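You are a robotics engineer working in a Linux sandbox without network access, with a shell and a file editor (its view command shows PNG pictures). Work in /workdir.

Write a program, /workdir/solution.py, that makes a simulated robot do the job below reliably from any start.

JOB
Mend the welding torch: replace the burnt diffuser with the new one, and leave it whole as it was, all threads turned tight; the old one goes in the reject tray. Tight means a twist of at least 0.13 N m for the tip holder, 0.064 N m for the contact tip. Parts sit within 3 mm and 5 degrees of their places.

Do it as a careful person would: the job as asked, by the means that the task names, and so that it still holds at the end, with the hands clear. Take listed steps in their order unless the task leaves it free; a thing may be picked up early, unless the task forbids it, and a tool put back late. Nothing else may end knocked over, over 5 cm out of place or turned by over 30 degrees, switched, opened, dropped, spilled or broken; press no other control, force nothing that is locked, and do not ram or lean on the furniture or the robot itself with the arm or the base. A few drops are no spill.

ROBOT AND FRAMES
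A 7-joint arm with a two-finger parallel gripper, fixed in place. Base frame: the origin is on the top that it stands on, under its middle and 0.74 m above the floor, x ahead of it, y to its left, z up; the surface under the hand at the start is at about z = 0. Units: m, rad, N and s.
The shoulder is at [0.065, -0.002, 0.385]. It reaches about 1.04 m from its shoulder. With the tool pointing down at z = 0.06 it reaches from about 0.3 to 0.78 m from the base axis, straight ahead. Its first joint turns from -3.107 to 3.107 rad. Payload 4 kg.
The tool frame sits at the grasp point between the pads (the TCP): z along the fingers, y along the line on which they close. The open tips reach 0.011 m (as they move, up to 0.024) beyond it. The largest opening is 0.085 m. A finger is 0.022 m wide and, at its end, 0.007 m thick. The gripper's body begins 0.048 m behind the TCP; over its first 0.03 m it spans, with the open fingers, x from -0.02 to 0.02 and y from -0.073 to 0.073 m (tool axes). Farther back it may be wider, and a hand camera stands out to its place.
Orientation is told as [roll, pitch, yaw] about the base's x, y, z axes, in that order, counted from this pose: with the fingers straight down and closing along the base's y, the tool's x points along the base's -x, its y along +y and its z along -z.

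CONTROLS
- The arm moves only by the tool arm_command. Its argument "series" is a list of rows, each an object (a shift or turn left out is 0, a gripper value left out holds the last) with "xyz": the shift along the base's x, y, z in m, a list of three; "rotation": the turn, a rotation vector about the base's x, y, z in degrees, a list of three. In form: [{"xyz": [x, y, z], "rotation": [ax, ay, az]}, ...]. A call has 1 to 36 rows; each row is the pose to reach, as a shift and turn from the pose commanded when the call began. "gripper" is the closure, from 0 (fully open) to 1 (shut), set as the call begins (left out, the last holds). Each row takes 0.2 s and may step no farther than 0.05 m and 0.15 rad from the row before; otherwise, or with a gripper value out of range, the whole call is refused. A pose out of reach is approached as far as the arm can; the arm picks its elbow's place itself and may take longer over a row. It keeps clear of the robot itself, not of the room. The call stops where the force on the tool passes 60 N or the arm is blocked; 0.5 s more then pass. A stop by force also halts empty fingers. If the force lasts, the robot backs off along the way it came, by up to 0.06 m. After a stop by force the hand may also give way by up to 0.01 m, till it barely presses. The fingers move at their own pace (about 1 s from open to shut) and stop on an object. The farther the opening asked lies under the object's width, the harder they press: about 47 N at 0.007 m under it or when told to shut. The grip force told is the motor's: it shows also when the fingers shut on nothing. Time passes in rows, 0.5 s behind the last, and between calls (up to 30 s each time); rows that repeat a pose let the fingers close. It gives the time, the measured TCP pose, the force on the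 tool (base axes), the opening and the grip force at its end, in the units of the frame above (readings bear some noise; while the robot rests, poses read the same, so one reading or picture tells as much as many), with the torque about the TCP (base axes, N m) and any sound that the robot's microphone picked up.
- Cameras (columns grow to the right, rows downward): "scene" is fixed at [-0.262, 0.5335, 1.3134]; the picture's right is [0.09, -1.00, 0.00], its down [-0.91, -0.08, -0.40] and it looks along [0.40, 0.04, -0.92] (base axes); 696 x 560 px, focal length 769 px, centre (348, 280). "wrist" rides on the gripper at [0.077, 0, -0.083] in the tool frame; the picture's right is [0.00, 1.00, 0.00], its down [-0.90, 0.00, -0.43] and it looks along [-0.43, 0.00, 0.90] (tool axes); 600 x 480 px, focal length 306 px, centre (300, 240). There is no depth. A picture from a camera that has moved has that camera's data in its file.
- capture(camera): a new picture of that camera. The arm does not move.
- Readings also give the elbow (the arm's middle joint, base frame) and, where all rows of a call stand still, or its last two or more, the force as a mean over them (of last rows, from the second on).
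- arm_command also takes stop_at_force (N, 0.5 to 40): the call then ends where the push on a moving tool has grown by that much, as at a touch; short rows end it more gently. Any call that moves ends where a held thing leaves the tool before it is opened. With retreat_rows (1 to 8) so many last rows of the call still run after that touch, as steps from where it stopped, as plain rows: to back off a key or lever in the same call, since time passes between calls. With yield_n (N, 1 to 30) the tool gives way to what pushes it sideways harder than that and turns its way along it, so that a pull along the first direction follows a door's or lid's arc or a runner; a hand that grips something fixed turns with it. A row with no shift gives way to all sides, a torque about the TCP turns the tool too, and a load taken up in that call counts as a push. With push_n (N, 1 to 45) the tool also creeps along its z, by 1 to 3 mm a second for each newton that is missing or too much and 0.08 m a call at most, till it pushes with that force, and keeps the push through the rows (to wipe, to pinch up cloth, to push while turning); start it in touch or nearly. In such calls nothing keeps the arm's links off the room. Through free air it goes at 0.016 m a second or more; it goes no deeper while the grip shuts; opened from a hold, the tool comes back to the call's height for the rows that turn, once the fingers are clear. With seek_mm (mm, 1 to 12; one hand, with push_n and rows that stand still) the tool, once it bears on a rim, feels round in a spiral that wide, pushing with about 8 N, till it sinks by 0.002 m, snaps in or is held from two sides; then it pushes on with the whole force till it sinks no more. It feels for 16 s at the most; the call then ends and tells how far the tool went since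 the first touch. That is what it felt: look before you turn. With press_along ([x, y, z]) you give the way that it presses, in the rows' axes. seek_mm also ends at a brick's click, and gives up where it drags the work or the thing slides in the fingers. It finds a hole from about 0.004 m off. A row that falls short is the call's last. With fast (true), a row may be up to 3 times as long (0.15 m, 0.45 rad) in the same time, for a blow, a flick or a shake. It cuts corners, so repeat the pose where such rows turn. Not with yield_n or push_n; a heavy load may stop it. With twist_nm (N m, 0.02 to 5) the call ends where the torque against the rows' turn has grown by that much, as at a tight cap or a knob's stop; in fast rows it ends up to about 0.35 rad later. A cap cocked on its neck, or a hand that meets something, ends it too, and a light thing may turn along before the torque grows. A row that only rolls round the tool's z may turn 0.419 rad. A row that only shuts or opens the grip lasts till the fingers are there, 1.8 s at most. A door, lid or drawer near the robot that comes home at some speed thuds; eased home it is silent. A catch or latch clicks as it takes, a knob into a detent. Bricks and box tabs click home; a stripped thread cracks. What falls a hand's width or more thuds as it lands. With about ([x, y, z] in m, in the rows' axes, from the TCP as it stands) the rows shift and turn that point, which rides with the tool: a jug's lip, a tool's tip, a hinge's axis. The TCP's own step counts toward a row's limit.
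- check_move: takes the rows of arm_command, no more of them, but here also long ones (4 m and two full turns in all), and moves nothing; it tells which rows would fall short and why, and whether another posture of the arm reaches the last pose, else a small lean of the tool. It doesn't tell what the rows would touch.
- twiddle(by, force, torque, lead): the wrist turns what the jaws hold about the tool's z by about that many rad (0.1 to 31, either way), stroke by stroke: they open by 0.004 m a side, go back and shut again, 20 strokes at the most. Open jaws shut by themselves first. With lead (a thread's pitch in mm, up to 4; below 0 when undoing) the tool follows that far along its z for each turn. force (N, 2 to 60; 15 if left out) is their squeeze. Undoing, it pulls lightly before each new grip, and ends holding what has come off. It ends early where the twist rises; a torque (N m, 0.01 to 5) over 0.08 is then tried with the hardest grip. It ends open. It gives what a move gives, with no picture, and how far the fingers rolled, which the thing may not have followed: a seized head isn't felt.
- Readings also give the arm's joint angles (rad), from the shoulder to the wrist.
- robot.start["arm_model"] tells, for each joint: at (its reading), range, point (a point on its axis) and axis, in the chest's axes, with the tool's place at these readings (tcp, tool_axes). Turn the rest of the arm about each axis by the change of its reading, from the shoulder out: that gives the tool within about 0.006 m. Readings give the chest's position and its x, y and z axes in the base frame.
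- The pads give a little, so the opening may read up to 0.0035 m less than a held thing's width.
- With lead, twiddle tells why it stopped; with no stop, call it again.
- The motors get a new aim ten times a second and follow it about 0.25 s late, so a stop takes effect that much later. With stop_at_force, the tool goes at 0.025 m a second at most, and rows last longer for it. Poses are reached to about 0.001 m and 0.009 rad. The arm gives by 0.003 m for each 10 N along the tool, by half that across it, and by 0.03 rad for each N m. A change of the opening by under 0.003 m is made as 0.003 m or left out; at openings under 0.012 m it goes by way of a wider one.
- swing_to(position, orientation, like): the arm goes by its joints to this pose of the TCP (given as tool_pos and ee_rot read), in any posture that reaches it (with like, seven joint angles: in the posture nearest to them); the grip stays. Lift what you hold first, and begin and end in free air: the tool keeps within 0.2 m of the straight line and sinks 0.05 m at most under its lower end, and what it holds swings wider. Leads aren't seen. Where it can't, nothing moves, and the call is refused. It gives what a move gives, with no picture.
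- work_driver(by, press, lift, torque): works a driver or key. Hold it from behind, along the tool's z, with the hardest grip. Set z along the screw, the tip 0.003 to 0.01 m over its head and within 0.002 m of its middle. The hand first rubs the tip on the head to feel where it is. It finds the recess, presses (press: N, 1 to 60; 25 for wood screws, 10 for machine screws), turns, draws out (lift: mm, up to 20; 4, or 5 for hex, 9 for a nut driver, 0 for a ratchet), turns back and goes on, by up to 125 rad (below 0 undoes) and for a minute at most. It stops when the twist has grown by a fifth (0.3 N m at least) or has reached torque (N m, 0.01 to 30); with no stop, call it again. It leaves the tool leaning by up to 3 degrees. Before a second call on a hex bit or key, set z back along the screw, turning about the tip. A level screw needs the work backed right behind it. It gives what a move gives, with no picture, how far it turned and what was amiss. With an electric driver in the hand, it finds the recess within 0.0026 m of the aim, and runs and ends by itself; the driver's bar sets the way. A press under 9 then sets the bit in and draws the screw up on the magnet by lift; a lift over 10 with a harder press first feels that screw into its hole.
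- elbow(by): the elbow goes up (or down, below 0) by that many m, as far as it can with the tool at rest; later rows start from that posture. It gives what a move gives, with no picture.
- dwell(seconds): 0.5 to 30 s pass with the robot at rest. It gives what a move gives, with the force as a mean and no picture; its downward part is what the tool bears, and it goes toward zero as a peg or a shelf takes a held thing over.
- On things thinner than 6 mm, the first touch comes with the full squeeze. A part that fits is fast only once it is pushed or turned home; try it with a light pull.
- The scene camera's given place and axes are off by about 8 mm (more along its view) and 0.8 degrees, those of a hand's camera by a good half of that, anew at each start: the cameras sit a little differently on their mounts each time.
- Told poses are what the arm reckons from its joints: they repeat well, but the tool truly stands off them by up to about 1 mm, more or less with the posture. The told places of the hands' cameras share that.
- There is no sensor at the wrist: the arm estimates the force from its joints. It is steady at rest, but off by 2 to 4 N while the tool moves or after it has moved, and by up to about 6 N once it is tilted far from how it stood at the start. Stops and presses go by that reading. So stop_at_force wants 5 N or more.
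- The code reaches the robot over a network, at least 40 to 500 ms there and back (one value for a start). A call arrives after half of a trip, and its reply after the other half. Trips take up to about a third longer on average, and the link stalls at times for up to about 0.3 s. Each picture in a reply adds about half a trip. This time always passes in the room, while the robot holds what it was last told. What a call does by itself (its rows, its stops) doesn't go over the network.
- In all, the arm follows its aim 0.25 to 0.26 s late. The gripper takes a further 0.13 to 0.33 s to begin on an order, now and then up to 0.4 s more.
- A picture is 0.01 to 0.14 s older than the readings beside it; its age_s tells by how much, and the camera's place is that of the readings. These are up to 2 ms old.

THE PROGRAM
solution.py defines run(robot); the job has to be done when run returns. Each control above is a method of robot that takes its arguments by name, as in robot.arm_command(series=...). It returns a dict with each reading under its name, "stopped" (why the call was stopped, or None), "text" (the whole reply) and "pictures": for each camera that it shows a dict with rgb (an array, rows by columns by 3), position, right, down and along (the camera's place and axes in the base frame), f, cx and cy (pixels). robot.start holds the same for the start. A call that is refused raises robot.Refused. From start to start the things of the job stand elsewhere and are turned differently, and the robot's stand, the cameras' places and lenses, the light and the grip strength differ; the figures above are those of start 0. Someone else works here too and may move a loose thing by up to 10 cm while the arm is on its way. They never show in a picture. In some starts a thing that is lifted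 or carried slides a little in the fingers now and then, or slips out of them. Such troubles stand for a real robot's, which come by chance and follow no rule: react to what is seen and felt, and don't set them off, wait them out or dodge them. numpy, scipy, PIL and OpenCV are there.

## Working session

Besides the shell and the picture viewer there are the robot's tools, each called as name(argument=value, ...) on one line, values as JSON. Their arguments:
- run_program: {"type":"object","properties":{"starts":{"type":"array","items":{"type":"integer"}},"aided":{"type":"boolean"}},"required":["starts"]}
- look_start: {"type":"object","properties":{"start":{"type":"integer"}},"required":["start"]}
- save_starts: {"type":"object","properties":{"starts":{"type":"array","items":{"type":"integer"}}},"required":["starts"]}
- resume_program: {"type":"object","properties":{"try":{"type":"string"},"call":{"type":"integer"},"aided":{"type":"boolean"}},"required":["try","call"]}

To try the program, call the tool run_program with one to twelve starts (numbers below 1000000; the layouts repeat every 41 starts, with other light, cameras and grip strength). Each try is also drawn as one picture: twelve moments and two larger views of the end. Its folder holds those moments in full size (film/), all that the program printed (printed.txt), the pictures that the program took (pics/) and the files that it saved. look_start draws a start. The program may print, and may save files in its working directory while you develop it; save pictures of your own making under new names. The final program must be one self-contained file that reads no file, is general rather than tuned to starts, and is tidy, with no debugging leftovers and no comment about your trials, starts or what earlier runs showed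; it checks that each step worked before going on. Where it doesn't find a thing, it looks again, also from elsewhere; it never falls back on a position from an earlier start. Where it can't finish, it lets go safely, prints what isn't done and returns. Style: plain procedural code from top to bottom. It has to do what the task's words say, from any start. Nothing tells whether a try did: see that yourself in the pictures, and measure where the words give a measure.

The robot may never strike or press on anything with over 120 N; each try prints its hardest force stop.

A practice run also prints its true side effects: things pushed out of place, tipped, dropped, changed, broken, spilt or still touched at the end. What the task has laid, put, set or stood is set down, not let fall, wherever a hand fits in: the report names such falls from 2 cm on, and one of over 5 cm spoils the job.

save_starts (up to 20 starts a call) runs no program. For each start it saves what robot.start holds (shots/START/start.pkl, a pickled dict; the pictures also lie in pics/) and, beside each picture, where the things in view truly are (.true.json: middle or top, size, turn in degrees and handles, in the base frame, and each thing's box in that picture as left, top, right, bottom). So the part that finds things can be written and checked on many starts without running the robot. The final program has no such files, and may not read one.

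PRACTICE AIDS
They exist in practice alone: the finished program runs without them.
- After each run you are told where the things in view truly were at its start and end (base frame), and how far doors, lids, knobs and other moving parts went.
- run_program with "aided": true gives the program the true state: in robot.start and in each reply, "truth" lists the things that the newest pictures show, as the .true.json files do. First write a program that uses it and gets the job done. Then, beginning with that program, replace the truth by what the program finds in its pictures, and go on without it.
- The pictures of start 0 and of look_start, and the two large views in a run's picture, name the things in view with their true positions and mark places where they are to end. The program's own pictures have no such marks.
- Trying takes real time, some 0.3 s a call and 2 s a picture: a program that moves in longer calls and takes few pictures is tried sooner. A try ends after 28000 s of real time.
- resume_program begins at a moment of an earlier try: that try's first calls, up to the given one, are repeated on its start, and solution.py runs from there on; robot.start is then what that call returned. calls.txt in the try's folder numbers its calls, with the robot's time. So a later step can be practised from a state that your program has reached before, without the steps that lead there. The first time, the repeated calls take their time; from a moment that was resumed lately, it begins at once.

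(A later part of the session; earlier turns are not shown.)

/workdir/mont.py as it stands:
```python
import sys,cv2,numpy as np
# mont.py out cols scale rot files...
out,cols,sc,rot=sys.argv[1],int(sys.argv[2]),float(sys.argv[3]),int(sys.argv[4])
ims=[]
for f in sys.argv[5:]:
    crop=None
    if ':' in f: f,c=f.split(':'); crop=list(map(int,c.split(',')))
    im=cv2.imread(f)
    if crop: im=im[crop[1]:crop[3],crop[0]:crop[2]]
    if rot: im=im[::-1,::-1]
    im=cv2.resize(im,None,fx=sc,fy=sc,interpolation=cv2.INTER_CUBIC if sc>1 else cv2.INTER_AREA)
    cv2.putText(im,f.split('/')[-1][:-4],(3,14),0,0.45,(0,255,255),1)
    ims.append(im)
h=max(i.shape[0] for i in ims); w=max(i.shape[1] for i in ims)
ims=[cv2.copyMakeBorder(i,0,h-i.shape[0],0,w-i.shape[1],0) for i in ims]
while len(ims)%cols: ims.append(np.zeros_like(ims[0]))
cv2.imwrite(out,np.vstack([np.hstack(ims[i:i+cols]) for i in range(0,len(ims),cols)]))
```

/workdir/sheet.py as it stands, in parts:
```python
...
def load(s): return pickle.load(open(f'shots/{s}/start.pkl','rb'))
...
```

View /workdir/v/a.png

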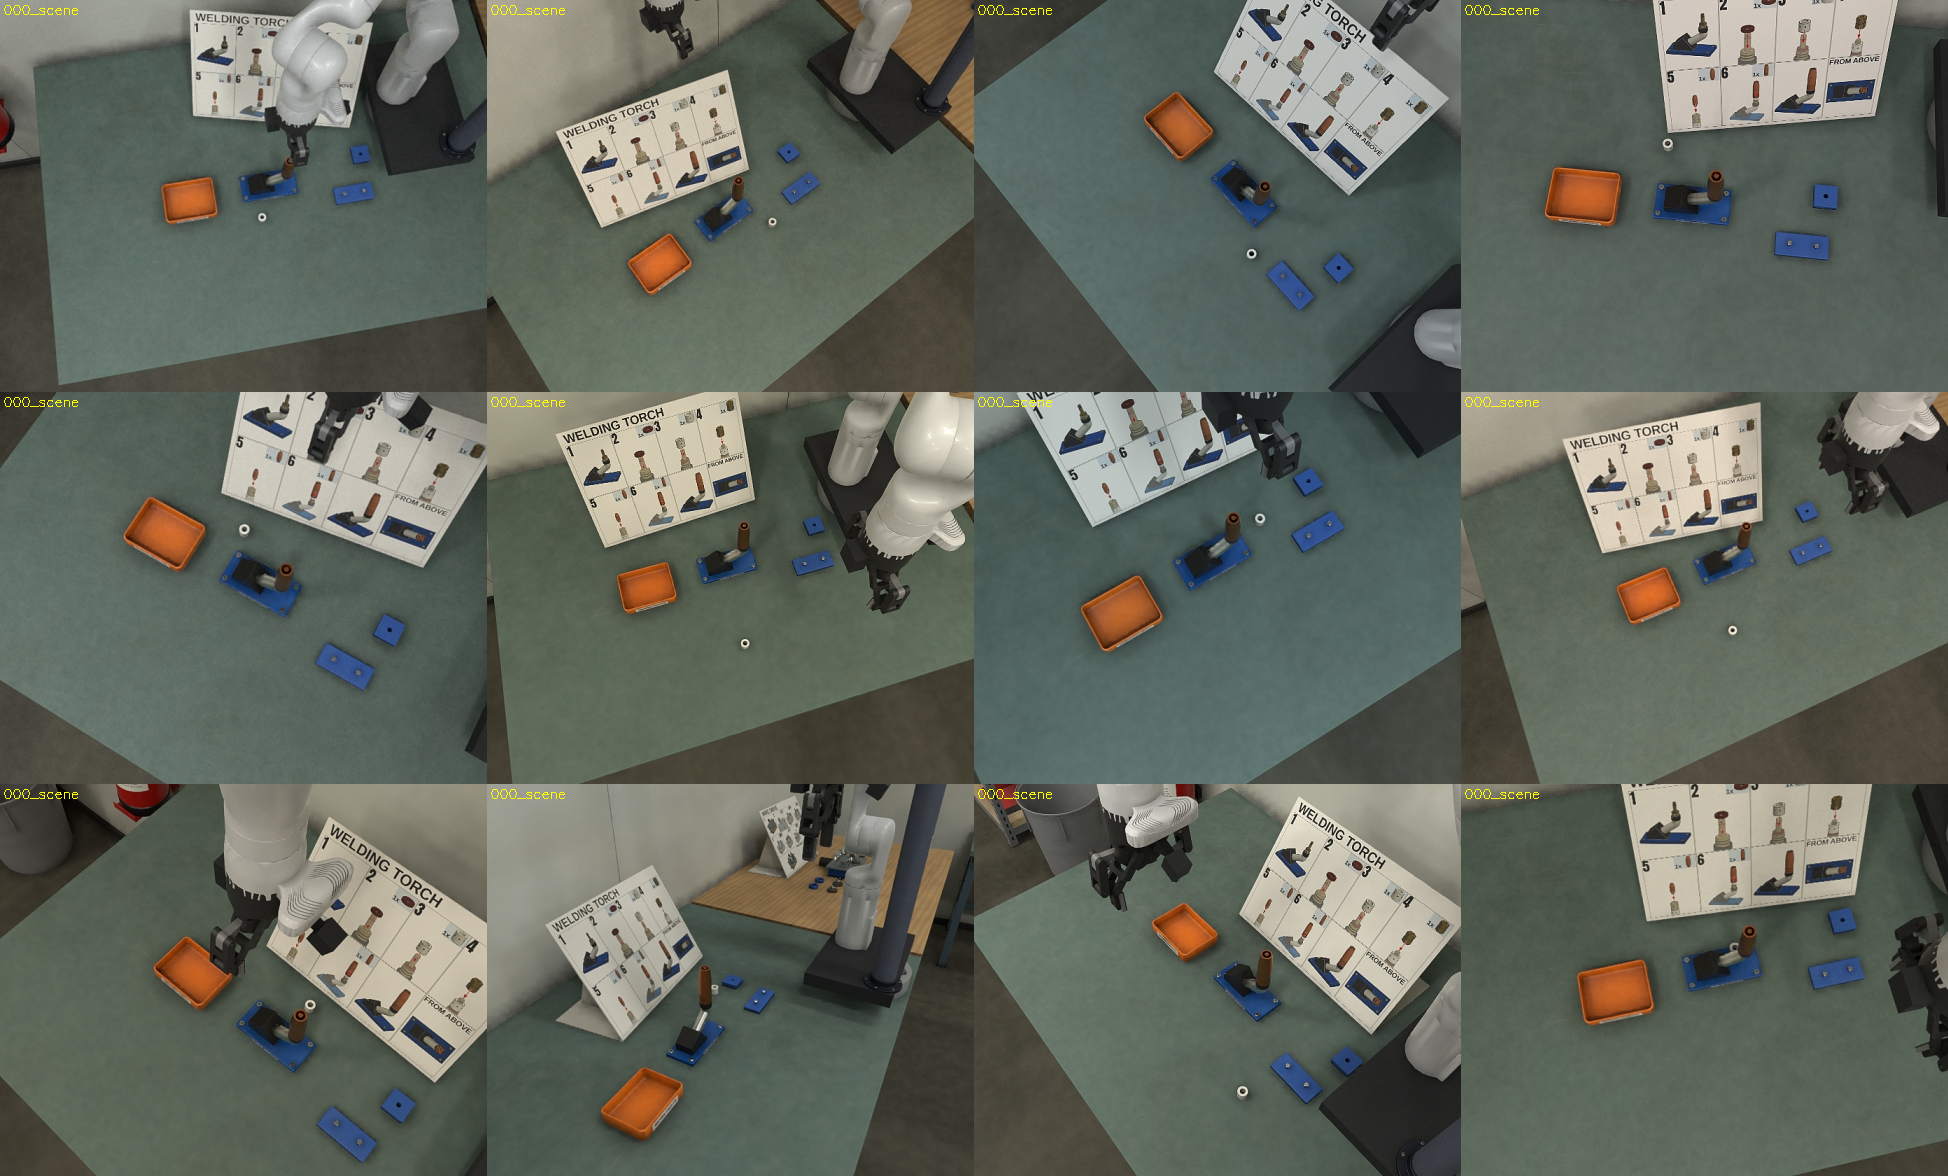

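```bash
cd /workdir && cat > t5.py <<'EOF'
import pickle,json,numpy as np
def truth(s):
    th={}
    for c in ('scene','wrist'):
        for t in json.load(open(f'shots/{s}/pics/000_{c}.true.json'))['things']:
            th[t['name']]=t
    return th
if __name__=='__main__':
  for s in range(60):
    th=truth(s); d=pickle.load(open(f'shots/{s}/start.pkl','rb'))
    if 'torch nozzle' not in th: print(s,list(th)); continue
    T=np.array(th['torch nozzle']['centre'][:2]); a=np.radians(th['torch nozzle']['yaw']+180)
    U=np.array([[np.cos(a),np.sin(a)],[-np.sin(a),np.cos(a)]])
    o=f"{s} T{T} a{np.degrees(a):.0f} r{np.linalg.norm(T):.2f} "
    for n,k in (('new diffuser','D'),('reject tray','tray'),('torch leaflet','L'),('peg block','P'),('tip block','B')):
        if n in th:
            c=np.array(th[n]['centre']); l=U@(c[:2]-T)
            o+=f"| {k} {l[0]:.3f},{l[1]:.3f} r{np.linalg.norm(c[:2]):.2f}"+(f" z{c[2]} t{th[n].get('tilt')}" if k=='D' else f" y{(th[n]['yaw']-np.degrees(a)+90)%180-90:.0f}")
    print(o)
EOF
python t5.py
```

```text
0 T[0.28 0.52] a90 r0.59 | D 0.026,0.035 r0.60 z0.019 t0
1 T[0.37 0.17] a360 r0.41 | D 0.075,0.084 r0.51 z0.009 t0| tray 0.250,0.010 r0.65 y0| L -0.020,-0.266 r0.36 y-15| P -0.170,0.060 r0.30 y0| B -0.210,-0.040 r0.21 y0
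2 T[0.52 0.07] a360 r0.52 | D -0.046,0.092 r0.50 z0.009 t0| L 0.089,-0.209 r0.62 y-14
3 T[0.47 0.07] a360 r0.48 | D -0.068,0.078 r0.43 z0.009 t0| L 0.102,-0.252 r0.60 y4
4 T[0.52 0.22] a360 r0.56 | D 0.105,-0.116 r0.63 z0.009 t0| L -0.079,-0.278 r0.44 y11
5 T[0.52 0.12] a360 r0.53 | D 0.122,-0.076 r0.64 z0.009 t0| tray 0.250,0.010 r0.78 y0| L 0.009,-0.248 r0.54 y8| B -0.210,-0.040 r0.32 y0
6 T[0.37 0.12] a360 r0.39 | D 0.061,0.214 r0.55 z0.009 t0| P -0.170,0.060 r0.27 y0
7 T[0.52 0.17] a360 r0.55 | D -0.081,-0.020 r0.46 z0.009 t0
8 T[0.52 0.12] a360 r0.53 | D 0.099,0.168 r0.68 z0.009 t0| P -0.170,0.060 r0.39 y0| B -0.210,-0.040 r0.32 y0
9 T[0.47 0.12] a360 r0.49 | D 0.029,-0.089 r0.50 z0.009 t0| L -0.031,-0.225 r0.45 y-3
10 T[0.28 0.42] a90 r0.50 | D -0.151,-0.063 r0.44 z0.009 t0
11 T[0.37 0.12] a360 r0.39 | D -0.128,0.161 r0.37 z0.009 t0| tray 0.250,0.010 r0.63 y0
12 T[0.52 0.12] a360 r0.53 | D 0.011,-0.026 r0.54 z0.019 t0
13 T[0.52 0.17] a360 r0.55 | D -0.043,0.065 r0.53 z0.009 t0| P -0.170,0.060 r0.42 y0| B -0.210,-0.040 r0.34 y0
14 T[0.47 0.22] a360 r0.52 | D -0.128,0.111 r0.48 z0.009 t0| P -0.170,0.060 r0.41 y0
15 T[0.42 0.17] a360 r0.45 | D -0.046,0.064 r0.44 z0.009 t0
16 T[0.52 0.12] a360 r0.53 | D -0.088,0.028 r0.46 z0.009 t0
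17 T[0.47 0.22] a360 r0.52 | D -0.130,0.006 r0.41 z0.009 t0
18 T[0.47 0.22] a360 r0.52 | D 0.088,-0.075 r0.58 z0.009 t0| L 0.057,-0.285 r0.53 y-13
19 T[0.42 0.07] a360 r0.43 | D 0.004,-0.093 r0.42 z0.009 t0| tray 0.250,0.010 r0.67 y0| L 0.123,-0.314 r0.60 y4
20 T[0.37 0.27] a360 r0.46 | D -0.055,0.124 r0.50 z0.009 t0| L 0.050,-0.214 r0.42 y-4
21 T[0.47 0.17] a360 r0.50 | D 0.046,-0.055 r0.53 z0.01 t90| L 0.101,-0.210 r0.57 y0| P -0.170,0.060 r0.38 y0| B -0.210,-0.040 r0.29 y0
22 T[0.42 0.22] a360 r0.47 | D 0.014,0.159 r0.58 z0.009 t0| P -0.170,0.060 r0.38 y0| B -0.210,-0.040 r0.28 y0
23 T[0.42 0.12] a360 r0.44 | D -0.100,0.130 r0.41 z0.009 t0| tray 0.250,0.010 r0.68 y0| L 0.117,-0.207 r0.54 y-4
24 T[0.28 0.52] a90 r0.59 | D -0.146,-0.009 r0.47 z0.009 t0| L 0.019,-0.273 r0.77 y-17| P -0.170,0.060 r0.41 y0| B -0.210,-0.040 r0.45 y0
25 T[0.18 0.52] a90 r0.55 | D 0.111,0.169 r0.63 z0.009 t0| P -0.170,0.060 r0.37 y0
26 T[0.52 0.22] a360 r0.56 | D -0.092,-0.069 r0.45 z0.009 t0| tray 0.250,0.010 r0.80 y0| L 0.083,-0.260 r0.60 y-4| P -0.170,0.060 r0.45 y0| B -0.210,-0.040 r0.36 y0
27 T[0.52 0.22] a360 r0.56 | D -0.264,0.125 r0.43 z0.009 t0| L 0.050,-0.274 r0.57 y8
28 T[0.47 0.22] a360 r0.52 | D 0.084,-0.088 r0.57 z0.009 t0| L 0.081,-0.263 r0.55 y4
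29 T[0.42 0.22] a360 r0.47 | D 0.060,0.098 r0.58 z0.009 t0| tray 0.250,0.010 r0.71 y0| L 0.084,-0.282 r0.51 y12
30 T[0.42 0.17] a360 r0.45 | D 0.008,0.094 r0.50 z0.009 t0
31 T[0.52 0.22] a360 r0.56 | D -0.214,-0.099 r0.33 z0.009 t0| L 0.119,-0.269 r0.64 y7| P -0.170,0.060 r0.45 y0| B -0.210,-0.040 r0.36 y0
32 T[0.52 0.12] a360 r0.53 | D 0.148,0.163 r0.73 z0.009 t0| L -0.088,-0.225 r0.44 y-3| P -0.170,0.060 r0.39 y0
33 T[0.42 0.12] a360 r0.44 | D -0.139,0.253 r0.47 z0.009 t0| L 0.025,-0.242 r0.46 y15
34 T[ 0.417 -0.247] a315 r0.48 | D 0.018,0.032 r0.51 z0.019 t0
35 T[0.42 0.22] a360 r0.47 | D -0.184,0.146 r0.44 z0.009 t0| L 0.074,-0.238 r0.49 y1
36 T[0.52 0.22] a360 r0.56 | D -0.201,0.141 r0.48 z0.009 t0| L 0.120,-0.274 r0.64 y-12
37 T[0.52 0.07] a360 r0.52 | D -0.222,0.124 r0.36 z0.009 t0| P -0.170,0.060 r0.37 y0
38 T[0.47 0.07] a360 r0.48 | D -0.133,-0.101 r0.34 z0.009 t0| tray 0.250,0.010 r0.72 y0| L 0.091,-0.309 r0.61 y2
39 T[0.52 0.22] a360 r0.56 | D -0.209,0.115 r0.46 z0.019 t0| P -0.162,0.104 r0.48 y-8
40 T[0.52 0.22] a360 r0.56 | D -0.056,0.178 r0.61 z0.009 t0| P -0.170,0.060 r0.45 y0| B -0.210,-0.040 r0.36 y0
41 T[0.28 0.52] a90 r0.59 | D 0.026,0.035 r0.60 z0.019 t0
42 T[0.37 0.17] a360 r0.41 | D 0.075,0.084 r0.51 z0.009 t0| P -0.170,0.060 r0.30 y0
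43 T[0.52 0.07] a360 r0.52 | D -0.046,0.092 r0.50 z0.009 t0
44 T[0.47 0.07] a360 r0.48 | D -0.068,0.078 r0.43 z0.009 t0| L 0.102,-0.252 r0.60 y4| B -0.210,-0.040 r0.26 y0
45 T[0.52 0.22] a360 r0.56 | D 0.105,-0.116 r0.63 z0.009 t0| L -0.079,-0.278 r0.44 y11| P -0.170,0.060 r0.45 y0| B -0.210,-0.040 r0.36 y0
46 T[0.52 0.12] a360 r0.53 | D 0.122,-0.076 r0.64 z0.009 t0| L 0.009,-0.248 r0.54 y8| P -0.170,0.060 r0.39 y0| B -0.210,-0.040 r0.32 y0
47 T[0.37 0.12] a360 r0.39 | D 0.061,0.214 r0.55 z0.009 t0| tray 0.250,0.010 r0.63 y0| L 0.128,-0.248 r0.51 y4| P -0.170,0.060 r0.27 y0
48 T[0.52 0.17] a360 r0.55 | D -0.081,-0.020 r0.46 z0.009 t0| P -0.170,0.060 r0.42 y0| B -0.210,-0.040 r0.34 y0
49 T[0.52 0.12] a360 r0.53 | D 0.099,0.168 r0.68 z0.009 t0| P -0.170,0.060 r0.39 y0
50 T[0.47 0.12] a360 r0.49 | D 0.029,-0.089 r0.50 z0.009 t0
51 T[0.28 0.42] a90 r0.50 | D -0.151,-0.063 r0.44 z0.009 t0| L -0.077,-0.263 r0.64 y5| P -0.170,0.060 r0.33 y0| B -0.210,-0.040 r0.38 y0
52 T[0.37 0.12] a360 r0.39 | D -0.128,0.161 r0.37 z0.009 t0| tray 0.250,0.010 r0.63 y0| L 0.008,-0.224 r0.39 y-1
53 T[0.52 0.12] a360 r0.53 | D 0.011,-0.026 r0.54 z0.019 t0| L -0.051,-0.202 r0.48 y-5
54 T[0.52 0.17] a360 r0.55 | D -0.043,0.065 r0.53 z0.009 t0| L 0.056,-0.208 r0.58 y10
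55 T[0.47 0.22] a360 r0.52 | D -0.128,0.111 r0.48 z0.009 t0| L -0.004,-0.278 r0.47 y-14
56 T[0.42 0.17] a360 r0.45 | D -0.046,0.064 r0.44 z0.009 t0| L -0.023,-0.206 r0.40 y-3
57 T[0.52 0.12] a360 r0.53 | D -0.088,0.028 r0.46 z0.009 t0
58 T[0.47 0.22] a360 r0.52 | D -0.130,0.006 r0.41 z0.009 t0| tray 0.250,0.010 r0.76 y0| L 0.125,-0.206 r0.60 y10| P -0.170,0.060 r0.41 y0| B -0.210,-0.040 r0.32 y0
59 T[0.47 0.22] a360 r0.52 | D 0.088,-0.075 r0.58 z0.009 t0| L 0.057,-0.285 r0.53 y-13
```

```bash
cd /workdir && ls runs/008_start8 runs/013_start8 && python -c "
import pickle
d=pickle.load(open('shots/0/start.pkl','rb')); print(d['arm_model']); print(d.keys())" && cut -c1-170 runs/008_start8/printed.txt | tail -32 && cut -c1-200 runs/009_start8/printed.txt | tail -22
```

```text
runs/008_start8:
calls.txt
film
film.png
pics
printed.txt
solution.py

runs/013_start8:
calls.txt
film
film.png
pics
printed.txt
solution.py
{'at': [1.20899, 0.09791, -0.03979, 1.59401, 0.00384, 1.44915, 1.89298], 'range': [[-3.05433, 3.05433], [-2.19911, 2.19911], [-3.05433, 3.05433], [0.03491, 2.53073], [-3.05433, 3.05433], [-2.04204, 2.04204], [-3.05433, 3.05433]], 'point': [[0.06, 0.0, -0.1283], [0.065, -0.0019, 0.0], [0.0783, 0.0151, 0.2094], [0.0795, 0.0363, 0.4188], [0.1389, 0.2347, 0.3937], [0.1719, 0.3345, 0.3809], [0.1718, 0.3346, 0.2134]], 'axis': [[0.0, 0.0, 1.0], [-0.9353, 0.3539, 0.0], [-0.0346, -0.0915, -0.9952], [-0.9486, 0.3166, 0.0039], [-0.3138, -0.9418, 0.1208], [-0.9487, 0.3161, 0.0], [-0.0002, -0.0006, 1.0]], 'slides': [False, False, False, False, False, False, False], 'tcp': [0.1718, 0.3347, 0.0714], 'tool_axes': [[-1.0, -0.0005, -0.0002], [-0.0005, 1.0, 0.0006], [0.0002, 0.0006, -1.0]]}
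dict_keys(['stopped', 'text', 't', 'tool_pos', 'ee_rot', 'force', 'ft_torque', 'grip_width', 'grasp_force', 'joint angles', 'elbow', 'chest position', 'chest axes', 'pictures', 'arm_model'])
== tw |  | t: 315.5 ; p: [0.5202,0.1201,0.1627] ; r: [0.0,-0.005,-1.569] ; F: [-2.51,1.71,-0.51] ; T: [-0.13,-0.21,0.01] ; w: 0.0264 ; gf: 0.0 ; fingers rolled: -3.142 ; 
     tip holder [0.52, 0.12, 0.146] y180 t0 | contact tip [0.52, 0.12, 0.167] y180 t0
== tw |  | t: 341.6 ; p: [0.5204,0.1205,0.1633] ; r: [0.0,0.002,-1.569] ; F: [-1.39,0.5,-0.73] ; T: [-0.03,-0.09,0.07] ; w: 0.0264 ; gf: 0.2 ; fingers rolled: -3.142 ; st
     tip holder [0.52, 0.12, 0.147] y0 t0 | contact tip [0.52, 0.12, 0.167] y0 t0
== tw |  | t: 367.6 ; p: [0.5202,0.1213,0.1635] ; r: [0.002,0.003,-1.574] ; F: [-2.38,1.36,-0.12] ; T: [-0.05,-0.26,-0.03] ; w: 0.0259 ; gf: 0.1 ; fingers rolled: -3.142 
     tip holder [0.52, 0.12, 0.147] y180 t0 | contact tip [0.52, 0.12, 0.168] y180 t0
== tw | it has come off its thread and is still held | t: 378.3 ; p: [0.5208,0.1211,0.169] ; r: [0.005,-0.002,0.702] ; force: [-2.1,-0.2,-1.2] ; T: [0.14,-0.17,-0.01] ; w
     tip holder [0.52, 0.12, 0.152] y-50 t0 | contact tip [0.52, 0.12, 0.173] y-50 t0
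== up |  | t: 383.2 ; p: [0.5203,0.1193,0.2203] ; r: [0.003,0.0,-1.569] ; force: [-1.9,0.3,-2.8] ; T: [0.1,-0.24,0.1] ; w: 0.0168 ; gf: 47.2
     tip holder [0.52, 0.119, 0.204] y180 t0 | contact tip [0.52, 0.119, 0.224] y180 t0
     tip holder [0.519, 0.21, 0.203] y180 t0 | contact tip [0.519, 0.21, 0.224] y180 t0
     tip holder [0.52, 0.209, 0.034] y179 t0 | contact tip [0.52, 0.209, 0.055] y179 t0
== down | stopped in row 15: the force on the tool changed by as much as was asked; the commanded pose now lies on the row's line, as far along as the tool got | t: 391.7
     tip holder [0.52, 0.21, 0.011] y179 t0 | contact tip [0.52, 0.21, 0.032] y179 t0
== open |  | t: 393.6 ; p: [0.5202,0.21,0.0275] ; r: [-0.005,0.004,-1.576] ; F: [-1.6,1.33,-0.41] ; T: [-0.06,0.03,0.1] ; w: 0.0403 ; gf: 0.0
     tip holder [0.52, 0.21, 0.011] y179 t0 | contact tip [0.52, 0.21, 0.032] y179 t0
     insulating ring [0.52, 0.12, 0.109] y-180 t0 | tip holder [0.52, 0.21, 0.011] y179 t0 | contact tip [0.52, 0.21, 0.032] y179 t0 | burnt diffuser [0.52, 0.12, 0.12] y
     insulating ring [0.52, 0.12, 0.109] y-180 t0 | tip holder [0.52, 0.21, 0.011] y179 t0 | contact tip [0.52, 0.21, 0.032] y179 t0 | burnt diffuser [0.52, 0.12, 0.12] y
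     insulating ring [0.52, 0.12, 0.109] y-180 t0 | tip holder [0.52, 0.21, 0.011] y179 t0 | contact tip [0.52, 0.21, 0.032] y179 t0 | burnt diffuser [0.52, 0.12, 0.12] y
     insulating ring [0.52, 0.12, 0.109] y-180 t0 | tip holder [0.52, 0.21, 0.011] y179 t0 | contact tip [0.52, 0.21, 0.032] y179 t0 | burnt diffuser [0.52, 0.12, 0.12] y
== grip |  | t: 406.3 ; p: [0.5201,0.1199,0.1393] ; r: [-0.002,0.0,-1.576] ; F: [-1.57,0.76,-1.09] ; T: [0.08,-0.16,0.03] ; w: 0.02 ; gf: 26.3
     insulating ring [0.519, 0.12, 0.109] y-180 t0 | tip holder [0.52, 0.21, 0.011] y179 t0 | contact tip [0.52, 0.21, 0.032] y179 t0 | burnt diffuser [0.52, 0.12, 0.12] 
== pull |  | t: 408.1 ; p: [0.5198,0.1199,0.1416] ; r: [-0.002,0.0,-1.576] ; F: [-1.14,1.19,-0.28] ; T: [-0.14,-0.06,-0.01] ; w: 0.02 ; gf: 26.7
== pull |  | t: 409.5 ; p: [0.52,0.12,0.1434] ; r: [-0.002,0.0,-1.576] ; F: [-1.21,1.02,-1.92] ; T: [-0.13,0.03,0.04] ; w: 0.02 ; gf: 26.5
== pull |  | t: 410.8 ; p: [0.5197,0.1197,0.1454] ; r: [-0.002,0.0,-1.576] ; F: [-1.82,0.31,-1.71] ; T: [0.12,-0.19,-0.08] ; w: 0.02 ; gf: 27.0
== pull |  | t: 412.1 ; p: [0.5196,0.1197,0.1471] ; r: [-0.002,0.0,-1.576] ; F: [-1.52,0.32,-1.29] ; T: [0.11,-0.1,-0.05] ; w: 0.02 ; gf: 27.6
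     insulating ring [0.519, 0.12, 0.109] y-180 t0 | tip holder [0.52, 0.21, 0.011] y179 t0 | contact tip [0.52, 0.21, 0.032] y179 t0 | burnt diffuser [0.519, 0.12, 0.128
== up |  | t: 415.3 ; p: [0.5201,0.1209,0.1906] ; r: [-0.002,0.0,-1.569] ; force: [-2.2,1.4,-2.3] ; T: [-0.06,-0.21,-0.04] ; w: 0.02 ; gf: 27.0
     insulating ring [0.519, 0.12, 0.109] y-180 t0 | tip holder [0.52, 0.21, 0.011] y179 t0 | contact tip [0.52, 0.21, 0.032] y179 t0 | burnt diffuser [0.52, 0.121, 0.171
     insulating ring [0.519, 0.12, 0.109] y-180 t0 | tip holder [0.52, 0.21, 0.011] y179 t0 | contact tip [0.52, 0.21, 0.032] y179 t0 | burnt diffuser [0.52, 0.158, 0.164
     insulating ring [0.519, 0.12, 0.109] y-180 t0 | tip holder [0.52, 0.21, 0.011] y179 t0 | contact tip [0.52, 0.21, 0.032] y179 t0 | burnt diffuser [0.519, 0.137, 0.13
== side |  | t: 419.3 ; p: [0.5192,0.1518,0.1498] ; r: [-0.002,-0.799,-1.569] ; force: [-1.5,3.7,0.6] ; T: [0.04,-0.1,0.35] ; w: 0.02 ; gf: 26.6
== grip |  | t: 465.0 ; p: [0.5202,0.21,0.0279] ; r: [0.0,0.0,-2.613] ; F: [-0.74,1.13,-0.85] ; T: [-0.06,-0.06,0.17] ; w: 0.0168 ; gf: 42.0
     new diffuser [0.52, 0.121, 0.12] y-97 t0 | tip holder [0.52, 0.21, 0.011] y-180 t0 | contact tip [0.52, 0.21, 0.032] y-180 t0
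     new diffuser [0.52, 0.121, 0.12] y-97 t0 | tip holder [0.52, 0.209, 0.183] y180 t0 | contact tip [0.52, 0.209, 0.204] y180 t0
     new diffuser [0.52, 0.121, 0.12] y-97 t0 | tip holder [0.52, 0.12, 0.183] y-120 t0 | contact tip [0.52, 0.12, 0.204] y-120 t0
== over |  | t: 474.8 ; p: [0.5195,0.1205,0.1703] ; r: [-0.002,0.002,-1.573] ; force: [-2.7,0.2,-2.7] ; T: [0.11,-0.26,0.07] ; w: 0.0168 ; gf: 41.6
     new diffuser [0.52, 0.121, 0.12] y-97 t0 | tip holder [0.519, 0.12, 0.154] y-120 t0 | contact tip [0.519, 0.12, 0.174] y-120 t0
== down | stopped in row 8: the force on the tool changed by as much as was asked; the commanded pose now lies on the row's line, as far along as the tool got | t: 477.5 ; p: [0.5204,0.1204,0.1641] ; 
     new diffuser [0.52, 0.121, 0.12] y-97 t0 | tip holder [0.52, 0.12, 0.147] y-120 t0 | contact tip [0.52, 0.12, 0.168] y-120 t0
== tw |  | t: 500.4 ; p: [0.5205,0.1198,0.1638] ; r: [0.003,0.002,1.573] ; F: [-1.28,1.36,0.34] ; T: [-0.08,0.01,0.03] ; w: 0.0264 ; gf: 0.1 ; fingers rolled: 6.283 ; strokes: 3
     new diffuser [0.52, 0.121, 0.12] y-97 t0 | tip holder [0.52, 0.12, 0.146] y-120 t0 | contact tip [0.52, 0.12, 0.167] y-120 t0
== tw |  | t: 530.1 ; p: [0.5204,0.1202,0.162] ; r: [0.002,-0.007,1.576] ; F: [-1.89,1.18,0.4] ; T: [-0.06,-0.26,0.11] ; w: 0.0259 ; gf: 0.1 ; fingers rolled: 6.283 ; strokes: 3
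     new diffuser [0.52, 0.121, 0.12] y-97 t0 | tip holder [0.52, 0.12, 0.145] y-120 t0 | contact tip [0.52, 0.12, 0.166] y-120 t0
== tw |  | t: 560.1 ; p: [0.5203,0.1206,0.1618] ; r: [-0.007,-0.003,1.576] ; F: [-2.03,1.97,-1.12] ; T: [-0.24,-0.24,0.05] ; w: 0.0259 ; gf: 0.0 ; fingers rolled: 6.283 ; strokes: 3
     new diffuser [0.52, 0.121, 0.12] y-97 t0 | tip holder [0.52, 0.12, 0.144] y-119 t0 | contact tip [0.52, 0.12, 0.164] y-119 t0
== tw |  | t: 589.7 ; p: [0.5207,0.1206,0.1614] ; r: [0.005,0.002,1.571] ; F: [-1.06,1.29,-0.68] ; T: [-0.05,-0.03,0.05] ; w: 0.0259 ; gf: 0.1 ; fingers rolled: 6.283 ; strokes: 3
     new diffuser [0.52, 0.121, 0.12] y-97 t0 | tip holder [0.52, 0.12, 0.142] y-120 t0 | contact tip [0.52, 0.12, 0.163] y-120 t0
== tw |  | t: 619.1 ; p: [0.5205,0.1197,0.1607] ; r: [0.004,-0.002,1.578] ; F: [-2.76,0.1,-1.12] ; T: [0.12,-0.45,0.0] ; w: 0.0259 ; gf: 0.2 ; fingers rolled: 6.283 ; strokes: 3
     new diffuser [0.52, 0.121, 0.12] y-97 t0 | tip holder [0.52, 0.12, 0.141] y-120 t0 | contact tip [0.52, 0.12, 0.162] y-120 t0
== tw |  | t: 649.1 ; p: [0.5204,0.1207,0.1601] ; r: [0.0,-0.005,1.576] ; F: [-1.63,1.0,-0.96] ; T: [0.14,-0.18,0.12] ; w: 0.0259 ; gf: 0.1 ; fingers rolled: 6.283 ; strokes: 3
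     new diffuser [0.52, 0.121, 0.12] y-98 t0 | tip holder [0.52, 0.12, 0.14] y-120 t0 | contact tip [0.52, 0.12, 0.161] y-120 t0
== tw | the twist at the wrist rose to the torque asked for | t: 667.9 ; p: [0.52,0.1196,0.1595] ; r: [-0.002,0.0,-1.753] ; F: [-0.3,-0.01,-1.5] ; T: [0.18,0.14,0.02] ; w: 0.0259 ; gf: 0.0 ; fingers r
     new diffuser [0.52, 0.121, 0.12] y-98 t0 | tip holder [0.52, 0.12, 0.14] y-131 t0 | contact tip [0.52, 0.12, 0.161] y-131 t0
```

```bash
cd /workdir && for r in 010 011 012 013; do echo "## $r"; cut -c1-190 runs/${r}_start8/printed.txt | tail -14; done
```

```text
## 010
== tip 0.80 |  | t: 756.6 ; p: [0.5204,0.1205,0.1798] ; r: [0.0,-0.002,-2.571] ; F: [-0.94,1.05,-1.19] ; T: [0.01,-0.07,0.1] ; w: 0.0184 ; gf: 0.1 ; fingers rolled: 0.995 ; strokes: 1
     tip holder [0.52, 0.12, 0.14] y-136 t0 | contact tip [0.52, 0.12, 0.16] y-136 t0
     tip holder [0.52, 0.12, 0.14] y-136 t0 | contact tip [0.52, 0.12, 0.16] y-136 t0
-106.0
== holder 0.20 | the twist at the wrist rose to the torque asked for | t: 775.2 ; p: [0.52,0.1198,0.1583] ; r: [0.0,0.007,-1.87] ; F: [-1.45,-0.6,-1.2] ; T: [0.3,-0.16,0.06] ; w: 0.0259 ; gf
     tip holder [0.52, 0.12, 0.14] y-137 t0 | contact tip [0.52, 0.12, 0.16] y-138 t0
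== holder 0.30 | the twist at the wrist rose to the torque asked for | t: 789.3 ; p: [0.52,0.12,0.1583] ; r: [0.0,0.002,-1.897] ; F: [-2.93,1.25,-1.7] ; T: [-0.06,-0.34,0.14] ; w: 0.0259 ; g
     tip holder [0.52, 0.12, 0.14] y-139 t0 | contact tip [0.52, 0.12, 0.16] y-139 t0
== holder 0.45 | the twist at the wrist rose to the torque asked for | t: 803.3 ; p: [0.5201,0.1202,0.158] ; r: [0.0,0.001,-1.997] ; F: [-2.46,1.16,-0.79] ; T: [-0.01,-0.46,0.11] ; w: 0.0259
     tip holder [0.52, 0.12, 0.14] y-145 t0 | contact tip [0.52, 0.12, 0.16] y-145 t0
== holder 0.60 | the twist at the wrist rose to the torque asked for | t: 817.7 ; p: [0.5202,0.1204,0.158] ; r: [0.002,0.004,-2.12] ; F: [-1.68,1.02,-0.32] ; T: [-0.01,-0.21,0.11] ; w: 0.027
     tip holder [0.52, 0.12, 0.14] y-150 t0 | contact tip [0.52, 0.12, 0.16] y-150 t0
== holder 1.00 |  | t: 827.1 ; p: [0.5197,0.1202,0.1582] ; r: [-0.004,-0.003,-2.854] ; F: [-1.86,0.6,-1.1] ; T: [0.04,-0.16,0.14] ; w: 0.0288 ; gf: 0.1 ; fingers rolled: 0.995 ; strokes: 1
     tip holder [0.52, 0.12, 0.14] y-151 t0 | contact tip [0.52, 0.12, 0.16] y-151 t0
## 011
-2 Tz 0.157+-0.002 yaw -78.0 j7 1.285 | holder -168 ct tip -168
-2 Tz 0.057+-0.002 yaw -80.0 j7 1.258 | holder -170 ct tip -170
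-2 Tz 0.093+-0.007 yaw -82.3 j7 1.229 | holder -173 ct tip -173
-2 Tz 0.177+-0.004 yaw -84.0 j7 1.206 | holder -174 ct tip -174
-2 Tz 0.110+-0.007 yaw -86.1 j7 1.176 | holder -176 ct tip -176
-2 Tz 0.192+-0.005 yaw -88.3 j7 1.147 | holder -178 ct tip -178
-2 Tz 0.135+-0.008 yaw -90.1 j7 1.122 | holder 180 ct tip 180
-2 Tz 0.155+-0.008 yaw -92.2 j7 1.094 | holder 178 ct tip 178
-2 Tz 0.173+-0.033 yaw -94.2 j7 1.068 | holder 176 ct tip 176
-2 Tz 0.028+-0.051 yaw -95.9 j7 1.045 | holder 174 ct tip 174
-2 Tz 0.147+-0.032 yaw -97.8 j7 1.019 | holder 172 ct tip 172
-2 Tz 0.163+-0.048 yaw -100.0 j7 0.991 | holder 170 ct tip 170
-2 Tz 0.137+-0.030 yaw -101.9 j7 0.965 | holder 168 ct tip 168
open Tz 0.095+-0.001 yaw -101.9 j7 0.965 | holder 168 ct tip 168
## 012
     torch nozzle [0.52, 0.12, 0.233] y-180 t0
== down | stopped in row 27: the force on the tool changed by as much as was asked; the commanded po | t: 746.0 ; p: [0.5205,0.1201,0.1567] ; r: [0.002,-0.002,-1.573] ; force: [-1.1,2.4,0.4]
     torch nozzle [0.52, 0.12, 0.134] y-180 t0
== push |  | t: 747.7 ; p: [0.5205,0.1201,0.1567] ; r: [0.002,-0.002,-1.573] ; F: [-1.45,2.2,2.35] ; T: [-0.22,-0.07,0.2] ; w: 0.028 ; gf: 46.8
[[0.52, 0.12, 0.134]]
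== push |  | t: 749.1 ; p: [0.5205,0.1201,0.1566] ; r: [0.002,-0.002,-1.573] ; F: [-2.5,1.88,5.99] ; T: [-0.25,0.0,0.18] ; w: 0.028 ; gf: 47.3
[[0.52, 0.12, 0.134]]
== push |  | t: 750.4 ; p: [0.5206,0.1201,0.1566] ; r: [0.002,-0.002,-1.573] ; F: [-3.17,1.67,8.46] ; T: [-0.26,0.04,0.17] ; w: 0.028 ; gf: 46.9
[[0.52, 0.12, 0.134]]
== push |  | t: 751.8 ; p: [0.5206,0.1201,0.1566] ; r: [0.002,-0.002,-1.573] ; F: [-3.7,1.44,10.52] ; T: [-0.3,0.04,0.17] ; w: 0.028 ; gf: 47.1
[[0.52, 0.12, 0.134]]
== open |  | t: 753.5 ; p: [0.5203,0.12,0.1566] ; r: [0.002,-0.002,-1.573] ; F: [-1.65,2.7,0.73] ; T: [-0.26,-0.2,0.17] ; w: 0.0451 ; gf: 0.0
     torch nozzle [0.52, 0.12, 0.134] y-180 t0
     torch nozzle [0.52, 0.12, 0.134] y-180 t0
## 013
== push |  | t: 760.0 ; p: [0.5207,0.1202,0.1561] ; r: [0.002,-0.005,-1.573] ; F: [-5.77,0.16,21.99] ; T: [-0.35,0.17,0.18] ; w: 0.028 ; gf: 46.3
[[0.521, 0.12, 0.134]]
== push |  | t: 761.3 ; p: [0.5202,0.1198,0.1553] ; r: [0.004,-0.004,-1.573] ; F: [-7.41,-1.28,22.99] ; T: [-0.19,0.05,0.24] ; w: 0.028 ; gf: 47.1 ; heard: snap
[[0.52, 0.12, 0.133]]
== push |  | t: 762.7 ; p: [0.5203,0.1198,0.1553] ; r: [0.004,-0.004,-1.573] ; F: [-9.38,-1.81,25.36] ; T: [-0.2,0.05,0.23] ; w: 0.028 ; gf: 46.8
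[[0.52, 0.12, 0.133]]
== open |  | t: 764.9 ; p: [0.5202,0.1197,0.1552] ; r: [0.004,-0.004,-1.573] ; F: [-1.04,1.79,0.22] ; T: [-0.17,-0.12,0.22] ; w: 0.0451 ; gf: 0.1
     torch nozzle [0.52, 0.12, 0.133] y-180 t0
== shut |  | t: 767.4 ; p: [0.5202,0.1197,0.1553] ; r: [0.004,-0.004,-1.573] ; F: [-1.05,1.8,0.25] ; T: [-0.16,-0.13,0.22] ; w: 0.028 ; gf: 45.8
== pull |  | t: 768.7 ; p: [0.5203,0.1198,0.1553] ; r: [0.004,-0.004,-1.573] ; F: [-8.27,-0.55,24.21] ; T: [-0.15,0.13,0.22] ; w: 0.028 ; gf: 45.6
== pull |  | t: 770.0 ; p: [0.5203,0.1198,0.1553] ; r: [0.002,-0.004,-1.573] ; F: [-8.45,-1.47,22.92] ; T: [-0.13,0.08,0.24] ; w: 0.028 ; gf: 45.9
== pull |  | t: 771.4 ; p: [0.5203,0.1198,0.1552] ; r: [0.002,-0.004,-1.573] ; F: [-8.54,-1.68,22.75] ; T: [-0.19,0.09,0.23] ; w: 0.028 ; gf: 45.6
== pull |  | t: 772.7 ; p: [0.5203,0.1198,0.1552] ; r: [0.004,-0.004,-1.573] ; F: [-7.1,-0.13,20.33] ; T: [-0.17,0.11,0.23] ; w: 0.028 ; gf: 45.6
== pull |  | t: 774.1 ; p: [0.5203,0.1198,0.1552] ; r: [0.002,-0.004,-1.573] ; F: [-7.3,-1.2,18.8] ; T: [-0.17,0.05,0.24] ; w: 0.028 ; gf: 46.0
```

```bash
cd /workdir && ls runs/006_start8/pics/*.png | wc -l; ls runs/008_start8/pics/*.png | tr '\n' ' ' | sed 's/runs\/008_start8\/pics\///g'; echo; ls runs/009_start8/pics/*.png | tr '\n' ' '| sed 's/runs\/009_start8\/pics\///g'; echo;  ls runs/006_start8/pics/*.png | tr '\n' ' '| sed 's/runs\/006_start8\/pics\///g'; ls runs/012_start8/pics/*.png | tr '\n' ' '| sed 's/runs\/012_start8\/pics\///g'
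```

```text
16
083_wrist.png 089_wrist.png 092_wrist.png 096_wrist.png 100_wrist.png 104_wrist.png 107_wrist.png 109_wrist.png 111_wrist.png 114_wrist.png 116_wrist.png 118_wrist.png 120_wrist.png 122_wrist.png 124_wrist.png 129_wrist.png 131_wrist.png 137_wrist.png 139_wrist.png 141_wrist.png 143_wrist.png 
141_wrist.png 144_wrist.png 146_wrist.png 148_wrist.png 150_wrist.png 152_wrist.png 155_wrist.png 160_wrist.png 162_wrist.png 164_wrist.png 166_wrist.png 171_wrist.png 173_wrist.png 175_wrist.png 178_wrist.png 184_wrist.png 186_wrist.png 188_wrist.png 190_wrist.png 195_wrist.png 198_wrist.png 200_wrist.png 204_wrist.png 208_wrist.png 212_wrist.png 216_wrist.png 219_wrist.png 223_wrist.png 
000_scene.png 000_wrist.png 007_wrist.png 014_wrist.png 017_wrist.png 028_wrist.png 030_wrist.png 033_wrist.png 035_wrist.png 038_wrist.png 040_wrist.png 042_wrist.png 045_wrist.png 047_wrist.png 051_wrist.png 053_wrist.png 226_wrist.png 230_wrist.png 276_wrist.png 279_wrist.png 285_wrist.png 287_wrist.png 
```

```bash
cd /workdir && C=:150,150,450,450; python mont.py v/a.png 5 1.2 0 runs/006_start8/pics/{028,030,033,040}_wrist.png$C runs/008_start8/pics/{116,118,122,129,141}_wrist.png$C runs/009_start8/pics/{152,160,166,171,184,188}_wrist.png$C
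```

```text
(no output)
```

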